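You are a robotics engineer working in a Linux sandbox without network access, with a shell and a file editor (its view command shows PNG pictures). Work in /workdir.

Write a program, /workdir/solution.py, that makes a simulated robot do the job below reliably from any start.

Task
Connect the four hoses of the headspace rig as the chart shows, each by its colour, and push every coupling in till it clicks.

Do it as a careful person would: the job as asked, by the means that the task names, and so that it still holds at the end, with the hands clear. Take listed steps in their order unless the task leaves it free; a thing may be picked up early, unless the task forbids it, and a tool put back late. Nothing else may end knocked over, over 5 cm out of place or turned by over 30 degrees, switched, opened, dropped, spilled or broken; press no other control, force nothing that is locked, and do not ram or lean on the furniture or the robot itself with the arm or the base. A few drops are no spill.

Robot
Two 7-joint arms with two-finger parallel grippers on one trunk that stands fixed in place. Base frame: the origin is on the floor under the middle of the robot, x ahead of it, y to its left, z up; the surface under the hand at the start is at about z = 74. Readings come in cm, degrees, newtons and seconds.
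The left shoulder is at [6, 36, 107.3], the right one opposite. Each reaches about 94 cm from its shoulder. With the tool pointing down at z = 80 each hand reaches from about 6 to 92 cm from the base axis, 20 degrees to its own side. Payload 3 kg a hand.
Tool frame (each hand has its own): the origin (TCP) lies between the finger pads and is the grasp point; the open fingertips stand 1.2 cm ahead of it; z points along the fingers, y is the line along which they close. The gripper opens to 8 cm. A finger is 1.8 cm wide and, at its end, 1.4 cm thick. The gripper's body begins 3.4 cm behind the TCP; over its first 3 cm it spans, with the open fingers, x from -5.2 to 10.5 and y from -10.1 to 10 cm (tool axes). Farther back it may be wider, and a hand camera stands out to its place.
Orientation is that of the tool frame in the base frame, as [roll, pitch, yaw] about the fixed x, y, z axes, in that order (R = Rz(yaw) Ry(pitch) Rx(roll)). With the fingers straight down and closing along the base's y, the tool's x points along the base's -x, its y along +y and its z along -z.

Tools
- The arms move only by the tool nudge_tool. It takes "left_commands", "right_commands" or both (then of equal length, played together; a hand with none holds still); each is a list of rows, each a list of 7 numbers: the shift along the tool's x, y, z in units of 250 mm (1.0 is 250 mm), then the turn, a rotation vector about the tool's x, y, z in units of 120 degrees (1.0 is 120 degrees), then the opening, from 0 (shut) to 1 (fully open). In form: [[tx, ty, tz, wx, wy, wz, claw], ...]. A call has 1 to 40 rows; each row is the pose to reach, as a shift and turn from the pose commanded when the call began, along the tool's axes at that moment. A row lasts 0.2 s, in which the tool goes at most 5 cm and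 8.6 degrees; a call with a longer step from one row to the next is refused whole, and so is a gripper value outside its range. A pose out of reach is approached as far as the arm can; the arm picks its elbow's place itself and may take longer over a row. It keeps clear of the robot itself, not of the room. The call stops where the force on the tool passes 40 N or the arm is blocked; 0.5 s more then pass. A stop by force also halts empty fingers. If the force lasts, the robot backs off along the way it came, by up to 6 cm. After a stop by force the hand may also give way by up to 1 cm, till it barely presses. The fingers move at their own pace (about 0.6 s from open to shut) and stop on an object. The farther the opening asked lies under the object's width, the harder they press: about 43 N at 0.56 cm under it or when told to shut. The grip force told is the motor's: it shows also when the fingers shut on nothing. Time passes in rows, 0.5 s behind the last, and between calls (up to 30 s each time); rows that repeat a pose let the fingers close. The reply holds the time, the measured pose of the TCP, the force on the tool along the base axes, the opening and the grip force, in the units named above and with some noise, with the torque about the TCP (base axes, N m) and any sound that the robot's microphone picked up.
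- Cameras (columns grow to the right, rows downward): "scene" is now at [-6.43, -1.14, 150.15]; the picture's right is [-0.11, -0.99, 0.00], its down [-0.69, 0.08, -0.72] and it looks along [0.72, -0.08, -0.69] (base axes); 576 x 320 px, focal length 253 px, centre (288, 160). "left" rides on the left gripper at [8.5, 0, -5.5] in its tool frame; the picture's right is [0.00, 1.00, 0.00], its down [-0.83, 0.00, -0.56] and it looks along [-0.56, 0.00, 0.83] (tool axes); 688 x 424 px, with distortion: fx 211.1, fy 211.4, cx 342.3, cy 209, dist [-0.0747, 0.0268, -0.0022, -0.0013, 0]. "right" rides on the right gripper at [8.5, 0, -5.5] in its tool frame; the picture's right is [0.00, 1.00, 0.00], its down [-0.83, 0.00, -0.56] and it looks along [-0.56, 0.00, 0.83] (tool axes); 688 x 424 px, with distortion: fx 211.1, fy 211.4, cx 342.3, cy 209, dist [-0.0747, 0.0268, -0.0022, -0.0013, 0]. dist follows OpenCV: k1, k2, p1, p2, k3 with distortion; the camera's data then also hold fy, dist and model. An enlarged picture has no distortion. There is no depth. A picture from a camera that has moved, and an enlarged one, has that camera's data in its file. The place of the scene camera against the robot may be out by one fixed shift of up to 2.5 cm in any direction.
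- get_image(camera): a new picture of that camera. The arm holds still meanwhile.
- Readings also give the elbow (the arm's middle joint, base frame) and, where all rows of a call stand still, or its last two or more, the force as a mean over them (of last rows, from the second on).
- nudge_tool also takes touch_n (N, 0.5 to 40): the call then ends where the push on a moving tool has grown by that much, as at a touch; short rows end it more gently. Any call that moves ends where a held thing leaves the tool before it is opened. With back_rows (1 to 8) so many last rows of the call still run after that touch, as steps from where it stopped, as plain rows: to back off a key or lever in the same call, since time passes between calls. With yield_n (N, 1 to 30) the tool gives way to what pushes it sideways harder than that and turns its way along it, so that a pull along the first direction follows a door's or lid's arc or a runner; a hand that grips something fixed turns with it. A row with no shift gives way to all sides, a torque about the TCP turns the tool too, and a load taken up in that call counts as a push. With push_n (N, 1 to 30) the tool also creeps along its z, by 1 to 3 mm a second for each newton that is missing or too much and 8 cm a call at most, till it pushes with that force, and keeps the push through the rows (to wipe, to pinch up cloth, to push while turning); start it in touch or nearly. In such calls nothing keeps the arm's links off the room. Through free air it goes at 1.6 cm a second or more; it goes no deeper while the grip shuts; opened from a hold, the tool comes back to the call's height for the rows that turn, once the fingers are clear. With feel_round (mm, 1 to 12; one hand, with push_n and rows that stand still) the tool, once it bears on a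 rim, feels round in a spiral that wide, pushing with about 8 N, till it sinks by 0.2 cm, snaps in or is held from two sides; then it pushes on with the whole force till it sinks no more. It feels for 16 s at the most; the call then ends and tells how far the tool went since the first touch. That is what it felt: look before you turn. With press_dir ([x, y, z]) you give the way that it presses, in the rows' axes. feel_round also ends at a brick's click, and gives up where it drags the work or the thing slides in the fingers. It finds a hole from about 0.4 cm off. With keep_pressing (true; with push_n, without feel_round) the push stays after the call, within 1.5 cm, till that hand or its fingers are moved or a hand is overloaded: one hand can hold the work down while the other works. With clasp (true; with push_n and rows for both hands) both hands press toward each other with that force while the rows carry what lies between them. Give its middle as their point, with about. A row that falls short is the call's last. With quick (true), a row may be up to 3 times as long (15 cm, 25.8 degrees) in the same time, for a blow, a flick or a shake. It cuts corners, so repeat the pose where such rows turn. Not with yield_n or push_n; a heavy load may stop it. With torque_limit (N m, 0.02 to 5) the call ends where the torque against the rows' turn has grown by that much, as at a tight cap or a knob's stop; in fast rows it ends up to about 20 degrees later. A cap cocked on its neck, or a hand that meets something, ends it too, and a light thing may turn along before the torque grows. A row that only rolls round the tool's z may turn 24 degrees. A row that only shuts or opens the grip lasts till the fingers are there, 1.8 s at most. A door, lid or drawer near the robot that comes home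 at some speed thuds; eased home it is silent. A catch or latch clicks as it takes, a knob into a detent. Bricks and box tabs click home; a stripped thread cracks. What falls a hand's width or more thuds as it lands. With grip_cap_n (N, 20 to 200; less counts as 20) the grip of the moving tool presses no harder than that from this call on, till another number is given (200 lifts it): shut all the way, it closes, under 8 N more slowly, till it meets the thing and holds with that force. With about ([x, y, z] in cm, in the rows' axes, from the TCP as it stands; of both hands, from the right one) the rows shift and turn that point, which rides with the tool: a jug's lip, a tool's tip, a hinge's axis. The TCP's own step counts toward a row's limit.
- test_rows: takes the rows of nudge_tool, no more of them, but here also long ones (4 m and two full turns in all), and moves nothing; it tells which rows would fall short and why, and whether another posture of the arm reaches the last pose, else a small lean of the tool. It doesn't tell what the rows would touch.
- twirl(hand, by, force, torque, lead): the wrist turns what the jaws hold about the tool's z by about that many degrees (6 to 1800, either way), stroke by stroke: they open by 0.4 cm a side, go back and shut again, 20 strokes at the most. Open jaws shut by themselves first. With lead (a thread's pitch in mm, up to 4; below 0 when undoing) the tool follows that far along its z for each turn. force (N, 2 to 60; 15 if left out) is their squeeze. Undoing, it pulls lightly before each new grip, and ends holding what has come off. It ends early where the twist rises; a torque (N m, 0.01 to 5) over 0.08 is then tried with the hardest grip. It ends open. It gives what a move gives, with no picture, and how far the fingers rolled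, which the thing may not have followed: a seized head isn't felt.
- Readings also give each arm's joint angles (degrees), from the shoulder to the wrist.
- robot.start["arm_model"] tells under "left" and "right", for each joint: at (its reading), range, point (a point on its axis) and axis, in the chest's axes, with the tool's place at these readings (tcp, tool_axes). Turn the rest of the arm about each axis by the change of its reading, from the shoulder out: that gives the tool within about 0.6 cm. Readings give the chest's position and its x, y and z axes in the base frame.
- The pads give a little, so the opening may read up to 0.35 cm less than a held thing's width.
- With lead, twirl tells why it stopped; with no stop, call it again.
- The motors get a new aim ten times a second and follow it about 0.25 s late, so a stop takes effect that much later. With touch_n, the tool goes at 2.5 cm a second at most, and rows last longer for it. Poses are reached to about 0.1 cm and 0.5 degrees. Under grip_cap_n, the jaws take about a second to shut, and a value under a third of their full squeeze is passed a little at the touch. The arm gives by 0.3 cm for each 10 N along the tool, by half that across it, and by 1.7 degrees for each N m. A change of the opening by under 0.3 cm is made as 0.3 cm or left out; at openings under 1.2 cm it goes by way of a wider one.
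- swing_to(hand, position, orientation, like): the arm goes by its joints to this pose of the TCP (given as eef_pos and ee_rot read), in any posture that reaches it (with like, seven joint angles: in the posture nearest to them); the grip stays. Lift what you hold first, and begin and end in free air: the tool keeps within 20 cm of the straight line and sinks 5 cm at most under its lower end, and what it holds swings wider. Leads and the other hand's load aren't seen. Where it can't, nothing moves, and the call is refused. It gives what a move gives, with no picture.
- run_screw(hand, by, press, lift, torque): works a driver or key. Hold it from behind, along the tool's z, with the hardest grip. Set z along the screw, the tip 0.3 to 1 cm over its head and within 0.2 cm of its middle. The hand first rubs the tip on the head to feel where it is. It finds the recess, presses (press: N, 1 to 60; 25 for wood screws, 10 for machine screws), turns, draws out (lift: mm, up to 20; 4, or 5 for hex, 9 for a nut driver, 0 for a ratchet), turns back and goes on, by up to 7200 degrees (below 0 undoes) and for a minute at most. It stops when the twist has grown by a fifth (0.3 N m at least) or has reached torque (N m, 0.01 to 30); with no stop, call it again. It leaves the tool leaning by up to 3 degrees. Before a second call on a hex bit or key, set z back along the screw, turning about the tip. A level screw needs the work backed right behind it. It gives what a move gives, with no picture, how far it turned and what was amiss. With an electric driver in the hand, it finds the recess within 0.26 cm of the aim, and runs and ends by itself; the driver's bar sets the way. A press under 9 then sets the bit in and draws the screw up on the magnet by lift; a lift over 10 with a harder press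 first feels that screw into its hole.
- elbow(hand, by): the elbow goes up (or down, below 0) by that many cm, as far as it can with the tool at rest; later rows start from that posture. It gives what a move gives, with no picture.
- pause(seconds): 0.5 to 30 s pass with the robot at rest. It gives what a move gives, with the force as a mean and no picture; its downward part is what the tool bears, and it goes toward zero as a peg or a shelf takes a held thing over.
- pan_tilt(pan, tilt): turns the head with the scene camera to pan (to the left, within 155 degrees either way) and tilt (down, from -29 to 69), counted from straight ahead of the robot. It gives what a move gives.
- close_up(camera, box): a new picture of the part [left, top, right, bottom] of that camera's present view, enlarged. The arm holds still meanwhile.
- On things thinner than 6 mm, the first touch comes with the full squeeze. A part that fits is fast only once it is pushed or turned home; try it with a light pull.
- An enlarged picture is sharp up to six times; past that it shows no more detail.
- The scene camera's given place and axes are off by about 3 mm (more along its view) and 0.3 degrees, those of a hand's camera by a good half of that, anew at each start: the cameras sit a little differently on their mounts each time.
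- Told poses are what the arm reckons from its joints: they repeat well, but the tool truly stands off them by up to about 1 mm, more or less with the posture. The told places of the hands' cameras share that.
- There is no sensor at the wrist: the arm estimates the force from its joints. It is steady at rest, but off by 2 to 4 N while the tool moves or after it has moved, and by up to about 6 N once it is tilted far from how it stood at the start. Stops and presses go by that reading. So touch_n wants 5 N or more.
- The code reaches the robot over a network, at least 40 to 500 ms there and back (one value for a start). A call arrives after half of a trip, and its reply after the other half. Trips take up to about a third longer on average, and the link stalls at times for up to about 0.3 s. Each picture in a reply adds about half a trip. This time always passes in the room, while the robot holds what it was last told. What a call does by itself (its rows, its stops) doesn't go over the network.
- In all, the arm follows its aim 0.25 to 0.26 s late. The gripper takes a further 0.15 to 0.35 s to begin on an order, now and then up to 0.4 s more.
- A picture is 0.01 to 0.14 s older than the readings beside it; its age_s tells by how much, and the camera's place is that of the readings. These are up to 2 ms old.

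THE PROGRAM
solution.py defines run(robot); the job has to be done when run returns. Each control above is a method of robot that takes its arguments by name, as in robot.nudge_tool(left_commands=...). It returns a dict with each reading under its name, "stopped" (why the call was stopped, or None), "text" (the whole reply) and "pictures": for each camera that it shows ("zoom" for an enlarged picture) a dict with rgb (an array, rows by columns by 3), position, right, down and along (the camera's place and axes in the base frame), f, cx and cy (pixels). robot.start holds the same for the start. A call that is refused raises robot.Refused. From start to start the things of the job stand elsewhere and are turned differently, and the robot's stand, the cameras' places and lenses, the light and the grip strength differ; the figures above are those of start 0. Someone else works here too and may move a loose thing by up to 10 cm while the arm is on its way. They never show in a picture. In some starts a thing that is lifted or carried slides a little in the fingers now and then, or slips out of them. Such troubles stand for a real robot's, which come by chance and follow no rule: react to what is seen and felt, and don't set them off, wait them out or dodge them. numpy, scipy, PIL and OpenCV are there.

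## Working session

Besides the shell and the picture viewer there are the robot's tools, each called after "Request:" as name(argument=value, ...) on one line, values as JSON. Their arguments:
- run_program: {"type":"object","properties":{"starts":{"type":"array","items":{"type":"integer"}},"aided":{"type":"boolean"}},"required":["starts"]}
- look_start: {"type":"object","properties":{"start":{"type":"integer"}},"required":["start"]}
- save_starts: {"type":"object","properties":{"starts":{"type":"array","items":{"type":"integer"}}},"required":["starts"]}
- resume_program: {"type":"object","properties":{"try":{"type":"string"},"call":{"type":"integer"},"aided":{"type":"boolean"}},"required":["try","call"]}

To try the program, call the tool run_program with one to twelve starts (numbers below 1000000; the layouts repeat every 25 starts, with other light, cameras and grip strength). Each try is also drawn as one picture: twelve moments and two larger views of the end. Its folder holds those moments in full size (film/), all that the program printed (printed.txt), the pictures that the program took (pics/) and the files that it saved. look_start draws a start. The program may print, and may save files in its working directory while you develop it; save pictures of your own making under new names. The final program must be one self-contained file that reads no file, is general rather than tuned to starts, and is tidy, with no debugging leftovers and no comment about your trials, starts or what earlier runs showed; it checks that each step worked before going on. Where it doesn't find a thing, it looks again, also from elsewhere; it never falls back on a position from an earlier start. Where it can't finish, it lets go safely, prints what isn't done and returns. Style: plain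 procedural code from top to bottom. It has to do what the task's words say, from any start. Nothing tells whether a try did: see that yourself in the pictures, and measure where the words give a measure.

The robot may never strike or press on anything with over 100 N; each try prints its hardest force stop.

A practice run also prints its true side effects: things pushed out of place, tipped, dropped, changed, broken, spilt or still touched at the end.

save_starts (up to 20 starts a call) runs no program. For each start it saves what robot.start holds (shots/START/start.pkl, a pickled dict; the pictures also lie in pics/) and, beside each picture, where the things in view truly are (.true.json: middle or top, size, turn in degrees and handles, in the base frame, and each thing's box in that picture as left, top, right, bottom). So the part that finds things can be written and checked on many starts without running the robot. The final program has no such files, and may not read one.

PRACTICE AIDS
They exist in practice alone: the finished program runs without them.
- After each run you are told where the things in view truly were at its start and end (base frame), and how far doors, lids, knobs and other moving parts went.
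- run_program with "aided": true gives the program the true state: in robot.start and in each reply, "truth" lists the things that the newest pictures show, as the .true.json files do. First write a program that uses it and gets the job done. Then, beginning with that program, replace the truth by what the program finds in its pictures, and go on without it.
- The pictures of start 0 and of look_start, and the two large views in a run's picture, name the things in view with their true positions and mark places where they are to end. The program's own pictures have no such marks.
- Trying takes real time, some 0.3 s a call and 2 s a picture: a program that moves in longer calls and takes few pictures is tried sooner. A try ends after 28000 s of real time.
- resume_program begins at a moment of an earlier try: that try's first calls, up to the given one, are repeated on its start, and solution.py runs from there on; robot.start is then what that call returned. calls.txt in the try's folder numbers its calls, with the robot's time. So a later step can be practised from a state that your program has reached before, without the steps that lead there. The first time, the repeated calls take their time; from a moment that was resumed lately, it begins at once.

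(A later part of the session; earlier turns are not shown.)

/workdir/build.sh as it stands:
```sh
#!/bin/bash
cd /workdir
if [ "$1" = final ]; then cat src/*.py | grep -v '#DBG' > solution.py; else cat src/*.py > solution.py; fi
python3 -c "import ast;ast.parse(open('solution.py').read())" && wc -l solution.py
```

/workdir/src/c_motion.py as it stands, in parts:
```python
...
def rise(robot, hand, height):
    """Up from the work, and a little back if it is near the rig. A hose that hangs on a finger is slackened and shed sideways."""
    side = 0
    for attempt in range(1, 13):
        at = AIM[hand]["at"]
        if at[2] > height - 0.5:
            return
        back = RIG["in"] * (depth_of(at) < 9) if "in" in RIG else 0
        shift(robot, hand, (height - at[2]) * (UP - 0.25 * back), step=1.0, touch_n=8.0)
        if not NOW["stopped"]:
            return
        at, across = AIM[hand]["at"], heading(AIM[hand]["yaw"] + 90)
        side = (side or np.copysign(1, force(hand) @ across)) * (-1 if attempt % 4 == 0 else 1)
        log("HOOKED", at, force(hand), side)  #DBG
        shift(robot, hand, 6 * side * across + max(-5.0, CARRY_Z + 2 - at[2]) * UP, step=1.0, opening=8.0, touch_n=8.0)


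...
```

Request:
resume_program(try="019_start85", call=264, aided=true)

```text
start 85: the program ran to its end; ended at 456 s after 13 calls; force stops 0; side effects: none; picture: runs/022_start85/film.png
truly, at the start (base frame, cm): blue hose middle [51.2, -16.3, 74.6]; blue hose coupling middle [62.3, -11.1, 74.8], turned -88.0 degrees; blue hose coupling middle [63.8, -19.6, 74.8], turned -86.0 degrees; green hose middle [51.3, 28.2, 74.4]; green hose coupling middle [64.1, 29.4, 74.7], turned -107.0 degrees; green hose coupling middle [61.1, 19.8, 74.7], turned -107.0 degrees; yellow hose middle [57.1, 9.0, 74.4]; yellow hose coupling middle [69.8, 7.0, 74.7], turned -122.0 degrees; yellow hose coupling middle [64.5, -1.5, 74.7], turned -122.0 degrees; red hose middle [58.1, -17.0, 74.4]; red hose coupling middle [70.6, -19.8, 74.7], turned -126.0 degrees; red hose coupling middle [64.8, -28.0, 74.7], turned -124.0 degrees
truly, at the end (base frame, cm): blue hose middle [66.1, 14.9, 79.0]; blue hose coupling middle [74.3, 25.2, 78.2], turned 94.0 degrees; blue hose coupling middle [74.2, 9.9, 78.3], turned -87.0 degrees; green hose middle [60.2, 16.0, 75.4]; green hose coupling middle [74.3, 19.7, 78.3], turned -90.0 degrees; green hose coupling middle [66.8, 3.4, 74.7], turned -129.0 degrees; yellow hose middle [63.5, -17.9, 76.4]; yellow hose coupling middle [74.3, -7.3, 78.2], turned -91.0 degrees; yellow hose coupling middle [74.4, -28.7, 78.2], turned -91.0 degrees; red hose middle [62.9, -26.6, 76.1]; red hose coupling middle [74.3, -19.0, 78.2], turned -90.0 degrees; red hose coupling middle [74.4, -34.3, 78.2], turned -91.0 degrees; leather sleeve middle [55.0, -57.5, 75.8], turned -90.0 degrees; gold shoulder plate middle [52.0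, -65.5, 74.6], turned -90.0 degrees; square flacon middle [65.0, -56.5, 78.5], turned -90.0 degrees; blue neck insert middle [61.0, -65.5, 74.7], turned -90.0 degrees
[([74.3, 25.2, 78.2], 184.0, 90), ([74.2, 9.9, 78.3], 3.0, 87)]
{0, 1, 2, 4, 5, 6, 7} [1, 1, 1, 1, 1, 1, 1, 1]
```

```bash
cd /workdir && for r in 021 022; do sed 's/stopped in row.*tool got//' runs/${r}_start85/log.txt | cut -c1-200; ls runs/${r}_start85/pics | grep left.png | tr '\n' ' '; done; python3 - <<'EOF'
import cv2,glob,numpy as np
T=[]
for r in ('021','022'):
    for f in sorted(glob.glob(f'/workdir/runs/{r}_start85/pics/*_left.png'))[:-1][:6]:
        a=cv2.resize(cv2.imread(f)[::-1,::-1].copy(),(516,318)); cv2.putText(a,r+f[-13:],(3,20),0,0.6,(255,255,255),2); T.append(a)
while len(T)%3: T.append(T[0]*0)
cv2.imwrite('/workdir/tmp/m.png',np.vstack([np.hstack(T[i:i+3]) for i in range(0,len(T),3)]))
EOF
```

```text
 541.3 STOP left  [72.86 10.8  85.63] aim [ 69.09  10.49 100.  ] F [ 8.7  1.1 -6.1]
 541.3 HOOKED [72.86 10.8  85.63] [ 8.7  1.1 -6.1] 1.0
 546.4 STOP left  [72.51 16.5  86.13] aim [ 68.98  16.68 100.  ] F [ 5.3 -2.1 -4. ]
 546.4 HOOKED [72.51 16.5  86.13] [ 5.3 -2.1 -4. ] 1.0
 549.8 STOP left  [72.46 21.34 84.8 ] aim [72.5 22.5 84.5] F [ 2.6 -3.9 -2.5]
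 551.4 STOP left  [72.47 21.05 86.  ] aim [ 68.66  21.38 100.  ] F [ 3.5 -4.7 -3. ]
 551.4 HOOKED [72.47 21.05 86.  ] [ 3.5 -4.7 -3. ] 1.0
 553.2 STOP left  [72.59 21.98 85.62] aim [72.3  27.05 84.5 ] F [ 3.6 -5.  -2.9]
 554.6 STOP left  [72.4  21.88 86.61] aim [ 69.    22.02 100.  ] F [ 2.4 -3.7 -3.8]
 554.6 HOOKED [72.4  21.88 86.61] [ 2.4 -3.7 -3.8] -1.0
 569.6   seats left [1.   1.   1.   1.   1.   0.96 0.93 0.85]
 569.6   seats right [1. 1. 1. 1. 1. 1. 1. 1.]
 569.6 survey  under ['ry', 'gb', 'bg'] seated {0, 1, 2, 3, 4, 5, 6, 7}
388_left.png 392_left.png 395_left.png 398_left.png 401_left.png 405_left.png  434.8 STOP left  [65.48  4.65 85.69] aim [ 65.34   4.25 100.  ] F [ 2.   1.9 -4.4]
 434.8 HOOKED [65.48  4.65 85.69] [ 2.   1.9 -4.4] 1.0
 449.1   seats left [1.   1.   1.   0.   1.   0.96 0.93 0.85]
 449.1   seats right [1.   1.   1.   0.   1.   1.   1.   0.96]
 449.1 survey g(67,4,-37)0.9/1.0 under ['bg', 'ry'] seated {0, 1, 2, 4, 5, 6, 7}
304_left.png 307_left.png 311_left.png 
```

View /workdir/tmp/m.png

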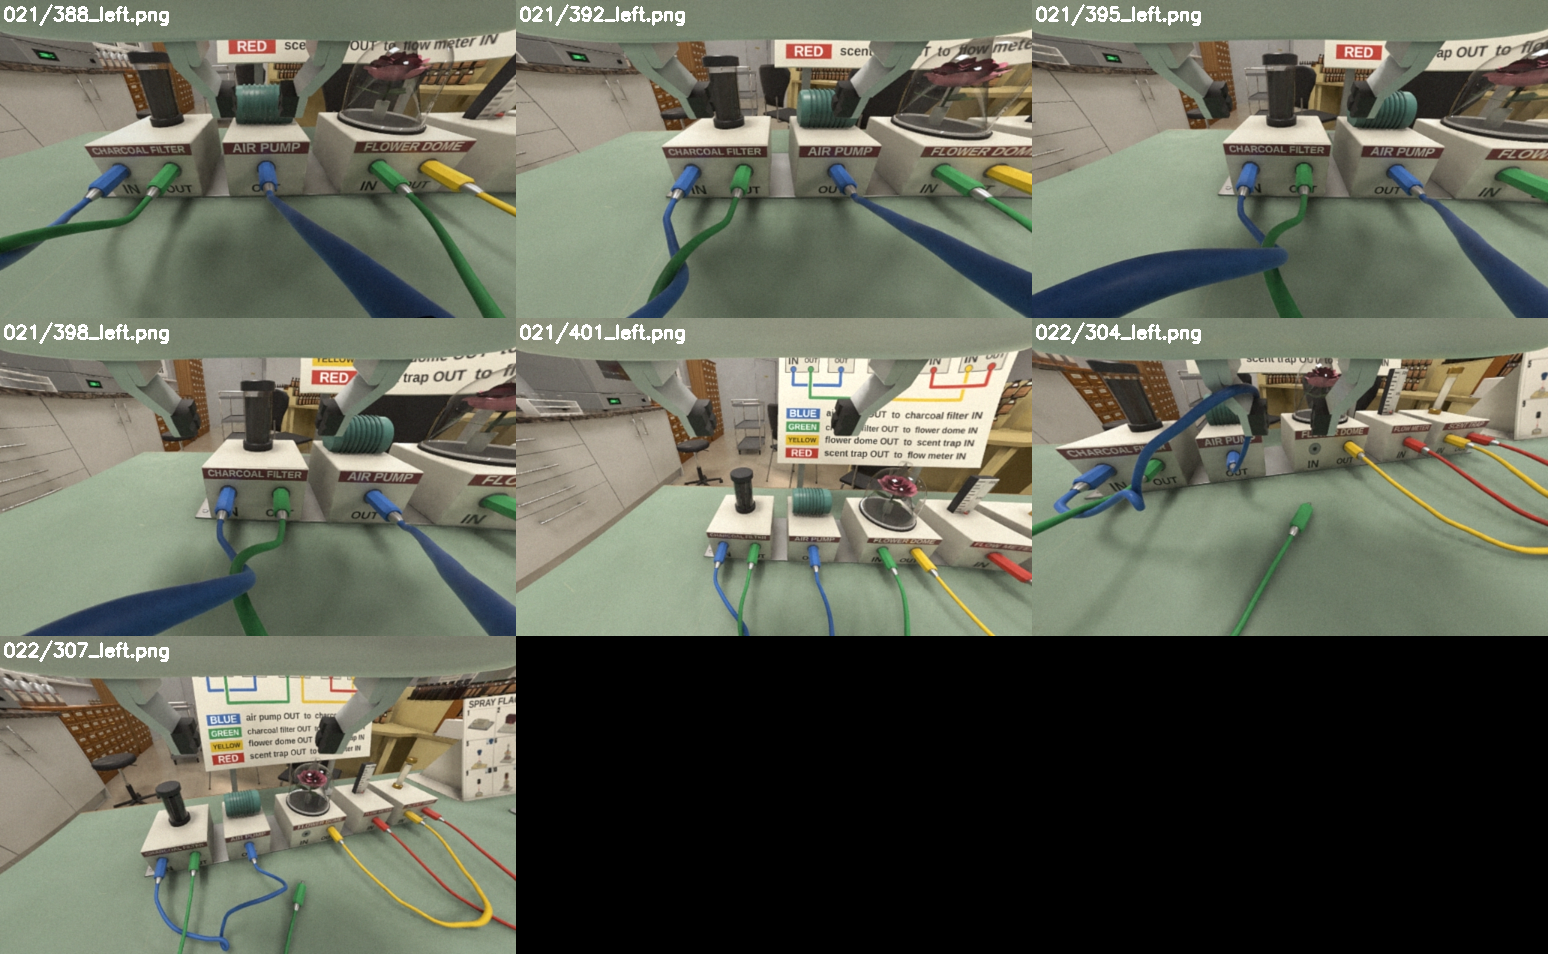

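```bash
cd /workdir && sed -i 's/max(-5.0, CARRY_Z + 2 - at\[2\])/max(-5.0, CARRY_Z - at[2])/; s/A hose that hangs on a finger is slackened/A hose that hangs on the hand is slackened/' src/c_motion.py && ./build.sh && rm -rf runs/008* runs/009* runs/010* runs/011* runs/012* runs/013*
```

```text
1312 solution.py
```

Request:
run_program(starts=[85,110,135,104,129,106,131,132,137,102,105,111], aided=true)

```text
start 85: the program ran to its end; ended at 623 s after 338 calls; force stops 0; side effects: none; picture: runs/023_start85/film.png
truly, at the start (base frame, cm): blue hose middle [51.2, -16.3, 74.6]; blue hose coupling middle [62.3, -11.1, 74.8], turned -88.0 degrees; blue hose coupling middle [63.8, -19.6, 74.8], turned -86.0 degrees; green hose middle [51.3, 28.2, 74.4]; green hose coupling middle [64.1, 29.4, 74.7], turned -107.0 degrees; green hose coupling middle [61.1, 19.8, 74.7], turned -107.0 degrees; yellow hose middle [57.1, 9.0, 74.4]; yellow hose coupling middle [69.8, 7.0, 74.7], turned -122.0 degrees; yellow hose coupling middle [64.5, -1.5, 74.7], turned -122.0 degrees; red hose middle [58.1, -17.0, 74.4]; red hose coupling middle [70.6, -19.8, 74.7], turned -126.0 degrees; red hose coupling middle [64.8, -28.0, 74.7], turned -124.0 degrees
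truly, at the end (base frame, cm): blue hose middle [63.8, 15.4, 77.2]; blue hose coupling middle [74.3, 10.0, 78.1], turned 91.0 degrees; blue hose coupling middle [74.4, 25.3, 78.2], turned -89.0 degrees; green hose middle [63.5, 9.7, 77.7]; green hose coupling middle [74.4, 19.8, 78.2], turned -91.0 degrees; green hose coupling middle [74.3, -1.7, 78.3], turned -91.0 degrees; yellow hose middle [63.5, -17.8, 76.5]; yellow hose coupling middle [74.3, -7.3, 78.2], turned -91.0 degrees; yellow hose coupling middle [74.3, -28.6, 78.2], turned -92.0 degrees; red hose middle [62.9, -26.5, 76.1]; red hose coupling middle [74.3, -19.0, 78.2], turned -90.0 degrees; red hose coupling middle [74.4, -34.3, 78.2], turned -91.0 degrees; leather sleeve middle [55.0, -57.5, 75.8], turned -90.0 degrees; gold shoulder plate middle [52.0, -65.5, 74.6], turned -90.0 degrees; square flacon middle [65.0, -56.5, 78.5], turned -90.0 degrees; blue neck insert middle [61.0, -65.5, 74.7], turned -90.0 degrees
All four hoses are connected; every coupling clicked in and bore a light pull.
tries [1, 1, 2, 2, 1, 1, 1, 1]

start 110: the program ran to its end; ended at 615 s after 302 calls; force stops 0; side effects: none; picture: runs/023_start110/film.png
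truly, at the start (base frame, cm): blue hose middle [51.2, -16.3, 74.6]; blue hose coupling middle [62.3, -11.1, 74.8], turned -88.0 degrees; blue hose coupling middle [63.8, -19.6, 74.8], turned -86.0 degrees; green hose middle [51.3, 28.1, 74.4]; green hose coupling middle [64.1, 29.4, 74.7], turned -107.0 degrees; green hose coupling middle [61.1, 19.8, 74.7], turned -107.0 degrees; yellow hose middle [57.1, 9.0, 74.4]; yellow hose coupling middle [69.8, 7.0, 74.7], turned -122.0 degrees; yellow hose coupling middle [64.5, -1.5, 74.7], turned -122.0 degrees; red hose middle [58.1, -17.0, 74.4]; red hose coupling middle [70.6, -19.9, 74.7], turned -126.0 degrees; red hose coupling middle [64.8, -28.0, 74.7], turned -124.0 degrees; square flacon middle [65.0, -56.5, 78.5], turned -90.0 degrees; leather sleeve middle [55.0, -57.5, 75.8], turned -90.0 degrees
truly, at the end (base frame, cm): blue hose middle [65.5, 20.2, 76.8]; blue hose coupling middle [74.3, 25.2, 78.1], turned 93.0 degrees; blue hose coupling middle [74.3, 10.1, 78.2], turned -92.0 degrees; green hose middle [63.5, 9.2, 76.9]; green hose coupling middle [74.3, 19.6, 78.2], turned -89.0 degrees; green hose coupling middle [74.4, -1.7, 78.2], turned -90.0 degrees; yellow hose middle [63.5, -18.0, 76.5]; yellow hose coupling middle [74.4, -7.3, 78.2], turned -90.0 degrees; yellow hose coupling middle [74.4, -28.7, 78.2], turned -91.0 degrees; red hose middle [62.9, -26.7, 76.1]; red hose coupling middle [74.4, -19.0, 78.2], turned -90.0 degrees; red hose coupling middle [74.4, -34.3, 78.2], turned -90.0 degrees; leather sleeve middle [55.0, -57.5, 75.8], turned -90.0 degrees; gold shoulder plate middle [52.0, -65.5, 74.6], turned -90.0 degrees; square flacon middle [65.0, -56.5, 78.5], turned -90.0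 degrees; blue neck insert middle [61.0, -65.5, 74.7], turned -90.0 degrees
All four hoses are connected; every coupling clicked in and bore a light pull.
tries [1, 1, 1, 2, 1, 1, 1, 1]

start 135: the program ran to its end; ended at 581 s after 293 calls; force stops 0; side effects: none; picture: runs/023_start135/film.png
truly, at the start (base frame, cm): blue hose middle [51.2, -16.3, 74.6]; blue hose coupling middle [62.3, -11.1, 74.8], turned -88.0 degrees; blue hose coupling middle [63.8, -19.6, 74.8], turned -86.0 degrees; green hose middle [51.3, 28.2, 74.4]; green hose coupling middle [64.1, 29.4, 74.7], turned -107.0 degrees; green hose coupling middle [61.1, 19.8, 74.7], turned -107.0 degrees; yellow hose middle [57.1, 9.0, 74.4]; yellow hose coupling middle [69.8, 7.0, 74.7], turned -122.0 degrees; yellow hose coupling middle [64.5, -1.5, 74.7], turned -122.0 degrees; red hose middle [58.1, -17.0, 74.4]; red hose coupling middle [70.6, -19.8, 74.7], turned -126.0 degrees; red hose coupling middle [64.8, -28.0, 74.7], turned -124.0 degrees
truly, at the end (base frame, cm): blue hose middle [65.3, 20.0, 76.9]; blue hose coupling middle [74.3, 25.2, 78.2], turned 92.0 degrees; blue hose coupling middle [74.3, 10.1, 78.2], turned -92.0 degrees; green hose middle [63.5, 9.3, 76.9]; green hose coupling middle [74.4, 19.7, 78.2], turned -90.0 degrees; green hose coupling middle [74.4, -1.7, 78.2], turned -90.0 degrees; yellow hose middle [63.5, -17.9, 76.5]; yellow hose coupling middle [74.4, -7.3, 78.2], turned -90.0 degrees; yellow hose coupling middle [74.3, -28.7, 78.2], turned -91.0 degrees; red hose middle [62.9, -26.6, 76.1]; red hose coupling middle [74.4, -19.0, 78.2], turned -90.0 degrees; red hose coupling middle [74.3, -34.3, 78.1], turned -90.0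 degrees; leather sleeve middle [55.0, -57.5, 75.8], turned -90.0 degrees; gold shoulder plate middle [52.0, -65.5, 74.6], turned -90.0 degrees; square flacon middle [65.0, -56.5, 78.5], turned -90.0 degrees; blue neck insert middle [61.0, -65.5, 74.7], turned -90.0 degrees
All four hoses are connected; every coupling clicked in and bore a light pull.
tries [1, 1, 1, 2, 1, 1, 1, 1]

start 104: the program ran to its end; ended at 687 s after 391 calls; force stops 0; side effects: none; picture: runs/023_start104/film.png
truly, at the start (base frame, cm): blue hose middle [57.7, -4.4, 74.4]; blue hose coupling middle [69.9, -1.2, 74.7], turned -101.0 degrees; blue hose coupling middle [69.0, -11.2, 74.7], turned -99.0 degrees; green hose middle [49.7, 11.3, 74.4]; green hose coupling middle [59.6, 19.6, 74.7], turned -73.0 degrees; green hose coupling middle [62.5, 10.0, 74.7], turned -73.0 degrees; yellow hose middle [53.4, -5.2, 74.5]; yellow hose coupling middle [66.5, -8.4, 74.7], turned -121.0 degrees; yellow hose coupling middle [61.1, -13.1, 74.7], turned -108.0 degrees; red hose middle [56.2, -40.2, 74.4]; red hose coupling middle [64.1, -30.0, 74.7], turned -60.0 degrees; red hose coupling middle [69.0, -38.7, 74.7], turned -60.0 degrees
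truly, at the end (base frame, cm): blue hose middle [64.2, 8.5, 76.5]; blue hose coupling middle [74.3, 20.2, 78.2], turned -86.0 degrees; blue hose coupling middle [74.3, 4.9, 78.2], turned -87.0 degrees; green hose middle [63.6, 5.1, 76.4]; green hose coupling middle [74.4, 14.7, 78.2], turned -90.0 degrees; green hose coupling middle [74.3, -6.6, 78.2], turned -93.0 degrees; yellow hose middle [63.6, -22.5, 76.4]; yellow hose coupling middle [74.4, -12.3, 78.2], turned -90.0 degrees; yellow hose coupling middle [74.3, -33.7, 78.2], turned -91.0 degrees; red hose middle [62.9, -31.6, 76.1]; red hose coupling middle [74.4, -24.0, 78.2], turned -89.0 degrees; red hose coupling middle [74.4, -39.3, 78.2], turned -91.0 degrees; leather sleeve middle [55.0, -62.5, 75.8], turned -90.0 degrees; square flacon middle [65.0, -61.5, 78.5], turned -90.0 degrees; gold shoulder plate middle [52.0, -70.5, 74.6], turned -90.0 degrees; blue neck insert middle [61.0, -70.5, 74.7], turned -90.0 degrees
All four hoses are connected; every coupling clicked in and bore a light pull.
tries [1, 1, 4, 1, 3, 1, 1, 1]

start 129: the program ran to its end; ended at 651 s after 328 calls; force stops 0; side effects: none; picture: runs/023_start129/film.png
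truly, at the start (base frame, cm): blue hose middle [57.7, -4.4, 74.4]; blue hose coupling middle [69.9, -1.2, 74.7], turned -101.0 degrees; blue hose coupling middle [69.0, -11.2, 74.7], turned -99.0 degrees; green hose middle [49.7, 11.3, 74.4]; green hose coupling middle [59.6, 19.6, 74.7], turned -73.0 degrees; green hose coupling middle [62.5, 10.0, 74.7], turned -73.0 degrees; yellow hose middle [53.4, -5.2, 74.5]; yellow hose coupling middle [66.5, -8.4, 74.7], turned -121.0 degrees; yellow hose coupling middle [61.1, -13.1, 74.7], turned -108.0 degrees; red hose middle [56.3, -40.2, 74.4]; red hose coupling middle [64.1, -30.0, 74.7], turned -60.0 degrees; red hose coupling middle [69.1, -38.7, 74.7], turned -60.0 degrees
truly, at the end (base frame, cm): blue hose middle [62.9, 12.7, 76.1]; blue hose coupling middle [74.4, 20.3, 78.2], turned -89.0 degrees; blue hose coupling middle [74.2, 5.0, 78.1], turned -89.0 degrees; green hose middle [64.6, 4.0, 77.5]; green hose coupling middle [74.4, -6.7, 78.2], turned -91.0 degrees; green hose coupling middle [74.4, 14.7, 78.2], turned -89.0 degrees; yellow hose middle [63.6, -22.9, 76.1]; yellow hose coupling middle [74.3, -12.3, 78.1], turned -95.0 degrees; yellow hose coupling middle [74.3, -33.6, 78.2], turned -92.0 degrees; red hose middle [62.9, -31.5, 76.1]; red hose coupling middle [74.3, -24.0, 78.2], turned -90.0 degrees; red hose coupling middle [74.4, -39.3, 78.2], turned -91.0 degrees; leather sleeve middle [55.0, -62.5, 75.8], turned -90.0 degrees; square flacon middle [65.0, -61.5, 78.5], turned -90.0 degrees; gold shoulder plate middle [52.0, -70.5, 74.6], turned -90.0 degrees; blue neck insert middle [61.0, -70.5, 74.7], turned -90.0 degrees
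All four hoses are connected; every coupling clicked in and bore a light pull.
tries [1, 1, 4, 1, 1, 1, 1, 1]

start 106: the program ran to its end; ended at 648 s after 315 calls; force stops 0; side effects: none; picture: runs/023_start106/film.png
truly, at the start (base frame, cm): blue hose middle [57.3, -22.4, 74.4]; blue hose coupling middle [69.5, -18.2, 74.7], turned -93.0 degrees; blue hose coupling middle [68.9, -28.2, 74.7], turned -93.0 degrees; green hose middle [48.7, 12.9, 74.4]; green hose coupling middle [61.2, 15.9, 74.7], turned -99.0 degrees; green hose coupling middle [59.6, 6.0, 74.7], turned -99.0 degrees; yellow hose middle [53.4, -8.4, 74.4]; yellow hose coupling middle [63.5, -0.4, 74.7], turned -74.0 degrees; yellow hose coupling middle [66.2, -10.0, 74.7], turned -74.0 degrees; red hose middle [52.3, -48.1, 74.4]; red hose coupling middle [61.6, -39.2, 74.7], turned -69.0 degrees; red hose coupling middle [65.2, -48.5, 74.7], turned -69.0 degrees
truly, at the end (base frame, cm): blue hose middle [64.2, 3.8, 76.0]; blue hose coupling middle [74.3, 15.2, 78.2], turned -87.0 degrees; blue hose coupling middle [74.3, -0.1, 78.1], turned -88.0 degrees; green hose middle [63.6, -0.9, 76.2]; green hose coupling middle [74.3, 9.7, 78.2], turned -90.0 degrees; green hose coupling middle [74.3, -11.7, 78.2], turned -91.0 degrees; yellow hose middle [63.5, -27.9, 76.5]; yellow hose coupling middle [74.3, -17.3, 78.2], turned -91.0 degrees; yellow hose coupling middle [74.4, -38.7, 78.2], turned -91.0 degrees; red hose middle [62.9, -36.5, 76.1]; red hose coupling middle [74.3, -29.0, 78.2], turned -90.0 degrees; red hose coupling middle [74.3, -44.3, 78.2], turned -91.0 degrees; leather sleeve middle [55.0, -67.5, 75.8], turned -90.0 degrees; square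 flacon middle [65.0, -66.5, 78.5], turned -90.0 degrees; gold shoulder plate middle [52.0, -75.5, 74.6], turned -90.0 degrees; blue neck insert middle [61.0, -75.5, 74.7], turned -90.0 degrees
All four hoses are connected; every coupling clicked in and bore a light pull.
tries [1, 1, 1, 3, 1, 1, 1, 1]

start 131: the program ran to its end; ended at 665 s after 318 calls; force stops 0; side effects: none; picture: runs/023_start131/film.png
truly, at the start (base frame, cm): blue hose middle [57.3, -22.4, 74.4]; blue hose coupling middle [69.5, -18.2, 74.7], turned -93.0 degrees; blue hose coupling middle [68.9, -28.2, 74.7], turned -93.0 degrees; green hose middle [48.7, 12.9, 74.4]; green hose coupling middle [61.2, 15.9, 74.7], turned -99.0 degrees; green hose coupling middle [59.6, 6.0, 74.7], turned -99.0 degrees; yellow hose middle [53.4, -8.4, 74.4]; yellow hose coupling middle [63.5, -0.4, 74.7], turned -74.0 degrees; yellow hose coupling middle [66.2, -10.0, 74.7], turned -74.0 degrees; red hose middle [52.3, -48.1, 74.4]; red hose coupling middle [61.6, -39.1, 74.7], turned -69.0 degrees; red hose coupling middle [65.2, -48.5, 74.7], turned -69.0 degrees
truly, at the end (base frame, cm): blue hose middle [64.0, 4.1, 76.0]; blue hose coupling middle [74.3, 15.2, 78.2], turned -87.0 degrees; blue hose coupling middle [74.3, -0.1, 78.1], turned -88.0 degrees; green hose middle [63.6, -1.0, 76.3]; green hose coupling middle [74.4, 9.7, 78.2], turned -89.0 degrees; green hose coupling middle [74.3, -11.7, 78.2], turned -90.0 degrees; yellow hose middle [63.5, -28.0, 76.4]; yellow hose coupling middle [74.3, -17.3, 78.2], turned -90.0 degrees; yellow hose coupling middle [74.4, -38.7, 78.2], turned -91.0 degrees; red hose middle [62.9, -36.6, 76.2]; red hose coupling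 middle [74.4, -29.0, 78.2], turned -90.0 degrees; red hose coupling middle [74.3, -44.3, 78.2], turned -90.0 degrees; leather sleeve middle [55.0, -67.5, 75.8], turned -90.0 degrees; square flacon middle [65.0, -66.5, 78.5], turned -90.0 degrees; gold shoulder plate middle [52.0, -75.5, 74.6], turned -90.0 degrees; blue neck insert middle [61.0, -75.5, 74.7], turned -90.0 degrees
All four hoses are connected; every coupling clicked in and bore a light pull.
tries [1, 1, 1, 3, 1, 1, 1, 1]

start 132: the program ran to its end; ended at 511 s after 292 calls; force stops 0; side effects: none; picture: runs/023_start132/film.png
truly, at the start (base frame, cm): blue hose middle [50.7, -14.0, 74.4]; blue hose coupling middle [62.4, -8.7, 74.7], turned -89.0 degrees; blue hose coupling middle [62.6, -18.7, 74.7], turned -89.0 degrees; green hose middle [51.4, 15.6, 74.5]; green hose coupling middle [58.7, 26.1, 74.7], turned -58.0 degrees; green hose coupling middle [64.1, 17.6, 74.8], turned -59.0 degrees; yellow hose middle [55.4, 8.0, 74.5]; yellow hose coupling middle [68.3, 7.7, 74.7], turned -114.0 degrees; yellow hose coupling middle [64.1, -1.3, 74.7], turned -114.0 degrees; red hose middle [49.6, -27.2, 74.4]; red hose coupling middle [62.4, -28.1, 74.7], turned -116.0 degrees; red hose coupling middle [58.0, -37.0, 74.7], turned -116.0 degrees; square flacon middle [65.0, -56.5, 78.5], turned -90.0 degrees; leather sleeve middle [55.0, -57.5, 75.8], turned -90.0 degrees
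truly, at the end (base frame, cm): blue hose middle [63.0, 17.6, 76.1]; blue hose coupling middle [74.3, 25.3, 78.1], turned -90.0 degrees; blue hose coupling middle [74.3, 10.0, 78.2], turned -91.0 degrees; green hose middle [63.4, 9.1, 76.3]; green hose coupling middle [74.3, 19.7, 78.2], turned -90.0 degrees; green hose coupling middle [74.2, -1.7, 78.2], turned -91.0 degrees; yellow hose middle [63.5, -17.8, 76.4]; yellow hose coupling middle [74.3, -7.3, 78.2], turned -91.0 degrees; yellow hose coupling middle [74.4, -28.7, 78.2], turned -91.0 degrees; red hose middle [62.9, -26.5, 76.1]; red hose coupling middle [74.4, -19.0, 78.2], turned -90.0 degrees; red hose coupling middle [74.3, -34.3, 78.2], turned -91.0 degrees; leather sleeve middle [55.0, -57.5, 75.8], turned -90.0 degrees; gold shoulder plate middle [52.0, -65.5, 74.6], turned -90.0 degrees; square flacon middle [65.0, -56.5, 78.5], turned -90.0 degrees; blue neck insert middle [61.0, -65.5, 74.7], turned -90.0 degrees
All four hoses are connected; every coupling clicked in and bore a light pull.
tries [1, 1, 2, 1, 1, 1, 1, 1]

start 137: the program ran to its end; ended at 775 s after 413 calls; force stops 0; side effects: none; picture: runs/023_start137/film.png
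truly, at the start (base frame, cm): blue hose middle [54.6, -6.0, 74.5]; blue hose coupling middle [68.3, -5.0, 74.7], turned -106.0 degrees; blue hose coupling middle [63.2, -15.1, 74.8], turned -111.0 degrees; green hose middle [51.0, 5.2, 74.5]; green hose coupling middle [63.8, 5.2, 74.7], turned -113.0 degrees; green hose coupling middle [60.1, -4.3, 74.8], turned -115.0 degrees; yellow hose middle [52.2, -6.4, 74.7]; yellow hose coupling middle [63.3, -0.1, 74.9], turned -79.0 degrees; yellow hose coupling middle [64.3, -8.7, 74.7], turned -78.0 degrees; red hose middle [54.8, -42.6, 74.4]; red hose coupling middle [63.3, -32.9, 74.7], turned -64.0 degrees; red hose coupling middle [67.7, -41.9, 74.7], turned -64.0 degrees
truly, at the end (base frame, cm): blue hose middle [68.1, 0.9, 77.3]; blue hose coupling middle [74.3, 15.2, 78.2], turned -87.0 degrees; blue hose coupling middle [74.3, -0.1, 78.2], turned -88.0 degrees; green hose middle [69.3, -4.2, 77.6]; green hose coupling middle [74.3, -11.7, 78.1], turned -94.0 degrees; green hose coupling middle [74.4, 9.7, 78.2], turned -89.0 degrees; yellow hose middle [64.2, -25.9, 76.6]; yellow hose coupling middle [74.4, -17.3, 78.2], turned -91.0 degrees; yellow hose coupling middle [74.3, -38.7, 78.1], turned -96.0 degrees; red hose middle [63.0, -35.9, 76.2]; red hose coupling middle [74.4, -28.9, 78.2], turned -92.0 degrees; red hose coupling middle [74.4, -44.2, 78.2], turned -91.0 degrees; leather sleeve middle [55.0, -67.5, 75.8], turned -90.0 degrees; square flacon middle [65.0, -66.5, 78.5], turned -90.0 degrees; gold shoulder plate middle [52.0, -75.5, 74.6], turned -90.0 degrees; blue neck insert middle [61.0, -75.5, 74.7], turned -90.0 degrees
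All four hoses are connected; every coupling clicked in and bore a light pull.
tries [1, 1, 1, 3, 1, 1, 4, 1]

start 102: the program ran to its end; ended at 554 s after 269 calls; force stops 0; side effects: none; picture: runs/023_start102/film.png
truly, at the start (base frame, cm): blue hose middle [52.7, -17.9, 74.4]; blue hose coupling middle [65.5, -19.3, 74.7], turned -119.0 degrees; blue hose coupling middle [60.6, -28.1, 74.7], turned -119.0 degrees; green hose middle [58.3, 14.5, 74.4]; green hose coupling middle [71.0, 16.1, 74.7], turned -105.0 degrees; green hose coupling middle [68.3, 6.5, 74.7], turned -105.0 degrees; yellow hose middle [52.2, -1.0, 74.4]; yellow hose coupling middle [65.0, -1.9, 74.7], turned -117.0 degrees; yellow hose coupling middle [60.5, -10.8, 74.7], turned -117.0 degrees; red hose middle [46.2, -32.8, 74.4]; red hose coupling middle [58.9, -34.7, 74.7], turned -121.0 degrees; red hose coupling middle [53.7, -43.2, 74.7], turned -121.0 degrees
truly, at the end (base frame, cm): blue hose middle [63.0, 7.5, 76.1]; blue hose coupling middle [74.4, 15.3, 78.2], turned -89.0 degrees; blue hose coupling middle [74.4, 0.0, 78.2], turned -91.0 degrees; green hose middle [63.5, -0.8, 76.4]; green hose coupling middle [74.3, 9.7, 78.2], turned -91.0 degrees; green hose coupling middle [74.4, -11.7, 78.2], turned -91.0 degrees; yellow hose middle [63.5, -27.9, 76.4]; yellow hose coupling middle [74.4, -17.3, 78.2], turned -90.0 degrees; yellow hose coupling middle [74.4, -38.7, 78.2], turned -91.0 degrees; red hose middle [62.9, -36.5, 76.1]; red hose coupling middle [74.4, -29.0, 78.1], turned -90.0 degrees; red hose coupling middle [74.4, -44.3, 78.2], turned -91.0 degrees; leather sleeve middle [55.0, -67.5, 75.8], turned -90.0 degrees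; square flacon middle [65.0, -66.5, 78.5], turned -90.0 degrees; gold shoulder plate middle [52.0, -75.5, 74.6], turned -90.0 degrees; blue neck insert middle [61.0, -75.5, 74.7], turned -90.0 degrees
All four hoses are connected; every coupling clicked in and bore a light pull.
tries [1, 1, 1, 1, 1, 1, 1, 1]

start 105: the program ran to its end; ended at 532 s after 278 calls; force stops 0; side effects: none; picture: runs/023_start105/film.png
truly, at the start (base frame, cm): blue hose middle [51.7, -2.7, 74.4]; blue hose coupling middle [63.4, 2.6, 74.7], turned -88.0 degrees; blue hose coupling middle [63.6, -7.4, 74.7], turned -88.0 degrees; green hose middle [55.0, 23.0, 74.4]; green hose coupling middle [67.3, 26.8, 74.7], turned -96.0 degrees; green hose coupling middle [66.2, 16.8, 74.7], turned -96.0 degrees; yellow hose middle [58.7, 2.1, 74.5]; yellow hose coupling middle [70.0, 8.3, 74.7], turned -85.0 degrees; yellow hose coupling middle [70.9, -1.7, 74.7], turned -85.0 degrees; red hose middle [50.5, -31.7, 74.4]; red hose coupling middle [61.7, -25.4, 74.7], turned -83.0 degrees; red hose coupling middle [62.9, -35.3, 74.7], turned -83.0 degrees
truly, at the end (base frame, cm): blue hose middle [62.9, 17.7, 76.0]; blue hose coupling middle [74.3, 25.3, 78.1], turned -90.0 degrees; blue hose coupling middle [74.3, 10.0, 78.1], turned -90.0 degrees; green hose middle [63.6, 9.0, 75.9]; green hose coupling middle [74.4, 19.6, 78.2], turned -89.0 degrees; green hose coupling middle [74.3, -1.6, 78.1], turned -92.0 degrees; yellow hose middle [63.5, -17.9, 76.3]; yellow hose coupling middle [74.4, -7.3, 78.2], turned -90.0 degrees; yellow hose coupling middle [74.3, -28.7, 78.1], turned -91.0 degrees; red hose middle [62.9, -26.6, 76.1]; red hose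 coupling middle [74.3, -19.0, 78.2], turned -90.0 degrees; red hose coupling middle [74.4, -34.3, 78.2], turned -90.0 degrees; leather sleeve middle [55.0, -57.5, 75.8], turned -90.0 degrees; gold shoulder plate middle [52.0, -65.5, 74.6], turned -90.0 degrees; square flacon middle [65.0, -56.5, 78.5], turned -90.0 degrees; blue neck insert middle [61.0, -65.5, 74.7], turned -90.0 degrees
All four hoses are connected; every coupling clicked in and bore a light pull.
tries [1, 1, 1, 1, 1, 1, 1, 1]

start 111: the program ran to its end; ended at 566 s after 277 calls; force stops 0; side effects: none; picture: runs/023_start111/film.png
truly, at the start (base frame, cm): blue hose middle [49.3, -4.5, 74.5]; blue hose coupling middle [61.6, -1.1, 74.7], turned -97.0 degrees; blue hose coupling middle [60.4, -11.1, 74.8], turned -98.0 degrees; green hose middle [51.0, 22.0, 74.4]; green hose coupling middle [63.5, 24.9, 74.7], turned -100.0 degrees; green hose coupling middle [61.9, 15.0, 74.7], turned -100.0 degrees; yellow hose middle [58.9, -10.0, 74.4]; yellow hose coupling middle [71.7, -8.3, 74.7], turned -105.0 degrees; yellow hose coupling middle [69.0, -17.9, 74.7], turned -105.0 degrees; red hose middle [50.4, -34.3, 74.4]; red hose coupling middle [63.1, -32.6, 74.7], turned -105.0 degrees; red hose coupling middle [60.5, -42.2, 74.7], turned -105.0 degrees
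truly, at the end (base frame, cm): blue hose middle [63.0, 12.2, 76.1]; blue hose coupling middle [74.4, 20.2, 78.2], turned -88.0 degrees; blue hose coupling middle [74.4, 5.0, 78.2], turned -91.0 degrees; green hose middle [63.5, 4.2, 76.4]; green hose coupling middle [74.4, 14.7, 78.2], turned -90.0 degrees; green hose coupling middle [74.4, -6.7, 78.2], turned -91.0 degrees; yellow hose middle [63.5, -22.8, 76.5]; yellow hose coupling middle [74.3, -12.3, 78.2], turned -91.0 degrees; yellow hose coupling middle [74.3, -33.7, 78.2], turned -91.0 degrees; red hose middle [62.9, -31.6, 76.2]; red hose coupling middle [74.3, -24.0, 78.2], turned -90.0 degrees; red hose coupling middle [74.3, -39.3, 78.2], turned -91.0 degrees; leather sleeve middle [55.0, -62.5, 75.8], turned -90.0 degrees; square flacon middle [65.0, -61.5, 78.5], turned -90.0 degrees; gold shoulder plate middle [52.0, -70.5, 74.6], turned -90.0 degrees; blue neck insert middle [61.0, -70.5, 74.7], turned -90.0 degrees
All four hoses are connected; every coupling clicked in and bore a light pull.
tries [1, 1, 1, 1, 1, 1, 1, 1]
```

```bash
cd /workdir; ./brief.sh runs/023_start{85,104,129,137,110} | cut -c1-210; grep -c HOOKED runs/023_*/log.txt; grep -h "heard" runs/023_*/log.txt runs/019_*/log.txt | cut -c8- | sort | uniq -c;  grep -h "STOP" runs/023_*/log.txt | cut -c8- | sed 's/row [0-9]*//; s/\[.*//' | sort | uniq -c
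```

```text
== runs/023_start85
16.9 p0[plug(1.1,y3,f-0.3,6.5)] p2[plug(1.1,y0,f1.1,10.0)] >2plug1.1 r ab0.84z75.18 w1.41 H(0.8,-0.7,17|0.51) o2.19 o2.00 o1.80 lay 
97.8 p0[plug(1.1,y21,f2.2,10.0)] >0plug1.1 l ab0.84z74.84 w1.41 H(1.1,-0.9,-1|0.59) o0.40 F21c pull0.01 DONE 
157.9 p2[plug(1.1,y-66,f-0.3,5.5)] >2plug1.1 l ab0.86z74.94 STOP:touch w1.41 H(1.4,-1.0,-0|0.59) o0.31 F16c pull0.01 DONE 
216.4 p7[plug(1.1,y-34,f6.4,10.0)] >7plug1.1 r ab0.84z75.11 w1.41 H(0.9,-0.5,1|0.67) o0.72 F24c pull0.02 DONE 
273.6 p5[plug(1.1,y6,f9.0,10.0)] >5plug1.1 r ab0.84z75.08 w1.41 H(0.8,-0.6,1|0.66) o0.70 F22c pull0.02 DONE 
326.5 p6[plug(1.1,y-54,f7.4,10.0)] >6plug1.1 r ab0.86z75.12 w1.41 H(1.0,-0.5,0|0.67) o0.52 F19c pull-0.02 DONE 
390.0 p4[plug(1.1,y55,f9.0,10.0)] >4plug1.1 r ab0.86z75.19 w1.41 H(1.1,-0.5,4|0.67) o0.69 F26c pull0.01 DONE 
446.1 p1[plug(1.1,y-17,f4.9,10.0)] >1plug1.1 l ab0.84z74.66 w1.41 H(1.3,-0.9,1|0.60) o0.47 F24c pull0.01 DONE 
501.4 
506.1 inspect:-none p3[] 
515.7 inspect:-none p3[] p3[drag(14.0,y-46,f0.6,3.8)] >3drag14.0 w0.38 draw11.0 
559.9 p3[plug(1.1,y-62,f-0.3,6.5)] >3plug1.1 l ab0.65z74.85 STOP:touch w1.37 H(1.9,-1.4,5|0.50) o0.55 F19c pull0.02 DONE 
616.7 
== runs/023_start104
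14.9 p0[plug(1.1,y-14,f3.9,10.0)] >0plug1.1 l ab0.84z74.86 w1.43 H(0.9,-0.7,1|0.61) o0.52 F18c pull0.01 DONE 
70.4 p2[plug(0.8,y-41,f0.1,10.0)] >2plug0.8 r ab0.81z74.8 w1.94 
110.8 p2[plug(0.8,y-54,f0.4,6.5)] >2plug0.8 r ab0.81z74.81 w1.94 
149.8 p2[lift(-0.8,y-30,f0.6,5.4)] >2lift-0.8 ab0.89z74.78 w1.43 lay 
195.0 p2[plug(1.1,y-45,f0.9,8.0)] >2plug1.1 l ab0.84z74.88 w1.41 H(1.1,-0.7,1|0.64) o0.58 F23c pull0.01 DONE 
248.9 p5[plug(1.1,y29,f6.2,10.0)] >5plug1.1 r ab0.84z74.76 w1.41 H(1.2,-0.9,1|0.67) o0.72 F24c pull-0.03 DONE 
298.9 p7[plug(1.1,y-16,f9.0,10.0)] >7plug1.1 r ab0.84z74.77 w1.41 H(1.3,-0.9,1|0.66) o0.78 F30c pull0.01 DONE 
348.1 p6[plug(1.1,y-59,f6.1,10.0)] >6plug1.1 r ab0.86z74.81 w1.41 H(1.3,-0.9,0|0.63) o0.73 F19c pull-0.01 DONE 
406.2 inspect:-none p4[] p3[plug(1.1,y11,f0.9,10.0)] >3plug1.1 l ab0.84z74.82 w1.41 H(1.1,-0.8,1|0.60) o0.68 F34c pull0.05 DONE 
473.9 p4[plug(1.1,y93,f-0.3,6.5)] >4plug1.1 r ab0.82z75.47 STOP:touch w1.43 STOP:touch lay STOP:touch STOP:touch STOP:touch STOP:touch STOP:touch 
531.0 p4[lift(8.0,y63,f2.2,7.5)] >4lift8.0 w0.37 draw9.0 lay 
579.9 p1[plug(1.1,y54,f2.0,10.0)] >1plug1.1 l ab0.84z74.85 w1.41 H(1.1,-0.8,4|0.64) o0.76 F18c pull0.01 DONE 
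630.9 p4[plug(1.1,y56,f9.0,9.0)] >4plug1.1 r ab0.86z74.84 w1.41 H(1.4,-1.0,1|0.69) o0.54 F21c pull0.01 DONE 
679.6 
== runs/023_start129
18.9 p0[plug(1.1,y-13,f3.8,10.0)] >0plug1.1 l ab0.86z74.58 w1.39 H(1.4,-1.1,1|0.61) o0.41 F22c pull0.01 DONE 
82.7 p2[plug(0.8,y-44,f0.1,10.0)] >2plug0.8 r ab0.79z74.9 w1.94 
129.0 p2[plug(0.8,y-54,f0.3,6.5)] >2plug0.8 r ab0.81z74.91 w2.03 
171.5 p2[lift(-0.8,y-29,f0.4,5.4)] >2lift-0.8 ab0.89z74.75 w1.39 lay 
220.4 p2[plug(1.1,y-42,f2.4,8.0)] >2plug1.1 l ab0.84z74.63 w1.42 H(1.5,-1.0,-3|0.62) o-0.12 F14c pull0.01 DONE 
280.1 p5[plug(1.1,y31,f6.1,10.0)] >5plug1.1 r ab0.84z74.69 w1.39 H(1.2,-1.0,1|0.69) o0.58 F23c pull-0.07 DONE 
338.7 p7[plug(1.1,y-14,f9.0,10.0)] >7plug1.1 r ab0.84z74.7 w1.39 H(1.2,-1.0,1|0.69) o0.68 F22c pull0.01 DONE 
391.1 p6[plug(1.1,y-51,f9.0,10.0)] >6plug1.1 r ab0.86z74.86 w1.39 H(1.3,-1.1,1|0.67) o0.54 F21c pull-0.08 DONE 
456.9 p4[plug(1.1,y80,f-0.3,6.5)] >4plug1.1 r ab0.84z75.61 w1.45 H(1.6,-1.3,0|0.66) o0.07 F22c pull0.03 DONE 
520.6 p1[plug(1.1,y47,f0.5,10.0)] >1plug1.1 l ab0.88z74.61 w1.39 H(1.7,-1.1,1|0.58) o0.07 F22c pull0.01 DONE 
577.2 p3[plug(1.1,y44,f4.5,10.0)] >3plug1.1 l ab0.84z74.53 w1.42 H(1.4,-1.1,1|0.55) o0.51 F18c pull0.01 DONE 
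644.0 
== runs/023_start137
17.4 p5[plug(1.1,y26,f6.3,10.0)] >5plug1.1 r ab0.84z75.03 w1.4 H(0.9,-0.5,1|0.67) o0.95 F29c pull0.03 DONE 
72.3 p7[plug(1.1,y-15,f9.0,10.0)] >7plug1.1 r ab0.84z75.02 w1.4 H(0.9,-0.5,0|0.64) o0.95 F22c pull0.00 DONE 
125.0 p6[plug(1.1,y17,f1.2,10.0)] >6plug1.1 r ab0.86z75.02 w1.4 H(0.8,-0.4,35|0.38) o0.82 F32- pull0.26 H(0.2,-0.0,-6|0.19) lay STOP:touch 
212.5 p0[plug(1.1,y25,f2.1,10.0)] >0plug1.1 l ab0.88z74.79 w1.4 H(1.3,-0.8,1|0.61) o0.58 F30c pull0.04 DONE 
275.0 p6[plug(1.1,y-32,f-0.3,5.5)] p4[drag(11.0,y53,f-0.3,-1.2)] SHORT p3[drag(10.0,y12,f0.6,4.0)] >6plug1.1 r ab0.88z75.23 w1.42 STOP: stopped in row 4 (right hand): the held thing left the tool 
324.4 p2[plug(1.1,y-97,f-0.3,6.5)] >2plug1.1 r ab0.84z74.94 w1.48 H(0.8,0.2,2|0.58) o1.02 F24c pull-0.00 DONE 
387.4 p6[lift(6.0,y-89,f1.2,5.4)] SHORT p4[drag(22.0,y94,f0.9,3.3)] SHORT p3[drag(13.0,y28,f0.7,3.8)] >6lift6.0 w0.32 lay 
445.6 p6[plug(1.1,y41,f3.7,8.0)] >6plug1.1 r ab0.86z75.15 w1.48 H(0.8,-0.5,4|0.56) o1.48 o1.26 o1.05 F23c pull0.01 DONE 
500.7 p4[plug(1.1,y85,f-0.3,6.5)] >4plug1.1 r ab0.82z75.13 STOP:touch w1.4 H(0.6,-0.8,-2|0.68) o0.77 F20c pull0.02 DONE 
559.5 p3[plug(1.3,y100,f0.6,10.0)] >3plug1.3 r ab0.56z76.24 w0.0 
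602.6 p1[plug(1.1,y95,f0.5,10.0)] >1plug1.1 l ab0.84z74.97 w1.5 H(1.1,-0.4,-10|0.55) o-0.34 F22c pull0.00 DONE 
659.2 p3[plug(1.1,y42,f-0.4,5.5)] >3plug1.1 r ab0.86z74.96 STOP:touch w1.36 draw4.0 STOP:touch lay STOP:touch STOP:touch 
717.4 p3[plug(1.1,y-46,f-0.3,1.5)] >3plug1.1 r ab0.80z76.52 w1.4 H(0.8,-0.3,12|0.53) o2.05 o1.86 o1.66 F23c pull0.01 DONE 
768.1 
== runs/023_start110
19.5 p0[plug(1.1,y0,f-0.3,6.5)] p2[plug(1.1,y1,f1.0,10.0)] >2plug1.1 r ab0.84z74.97 w1.41 H(1.1,-0.8,-1|0.56) o0.68 F19c pull0.00 DONE 
102.0 p0[plug(1.1,y-52,f0.7,10.0)] >0plug1.1 l ab0.84z74.8 w1.41 H(1.2,-0.8,1|0.63) o1.12 o0.88 F18c pull-0.05 DONE 
174.8 p7[plug(1.1,y-36,f6.3,10.0)] >7plug1.1 r ab0.86z74.81 w1.41 H(1.2,-0.8,1|0.64) o0.72 F24c pull0.01 DONE 
237.2 p5[plug(1.1,y7,f9.0,10.0)] >5plug1.1 r ab0.84z74.88 w1.41 H(1.1,-0.8,1|0.67) o0.88 F22c pull0.01 DONE 
296.3 p6[plug(1.1,y-31,f6.1,10.0)] >6plug1.1 r ab0.84z74.98 w1.41 H(1.1,-0.8,1|0.62) o0.83 F33c pull0.03 DONE 
369.5 p4[plug(1.1,y55,f9.0,10.0)] >4plug1.1 r ab0.86z74.97 w1.41 H(0.9,-0.7,0|0.66) o0.92 F24c pull0.01 DONE 
430.7 p3[plug(1.3,y-18,f-0.3,6.5)] p1[plug(1.1,y-18,f1.9,10.0)] >1plug1.1 l ab0.84z74.77 w1.41 H(1.2,-0.9,1|0.65) o1.00 F18c pull-0.03 DONE 
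490.2 p3[lift(4.0,y-8,f0.5,5.6)] >3lift4.0 w0.3 draw5.0 lay 
543.3 p3[plug(1.1,y-53,f5.9,10.0)] >3plug1.1 r ab0.86z74.77 w1.41 H(1.1,-0.8,1|0.60) o0.76 F33c pull0.02 DONE 
605.9 
runs/023_start102/log.txt:0
runs/023_start104/log.txt:2
runs/023_start105/log.txt:0
runs/023_start106/log.txt:0
runs/023_start110/log.txt:0
runs/023_start111/log.txt:0
runs/023_start129/log.txt:0
runs/023_start131/log.txt:0
runs/023_start132/log.txt:0
runs/023_start135/log.txt:0
runs/023_start137/log.txt:0
runs/023_start85/log.txt:0
    192 ['heard: snap']
      5 STOP left stopped in  (left hand): the force on the tool changed by as much as was asked; the commanded pose now lies on the row's line, as far along as the tool got 
     20 STOP right stopped in  (right hand): the force on the tool changed by as much as was asked; the commanded pose now lies on the row's line, as far along as the tool got 
      1 STOP right stopped in  (right hand): the held thing left the tool; the commanded pose is now the measured one 
```

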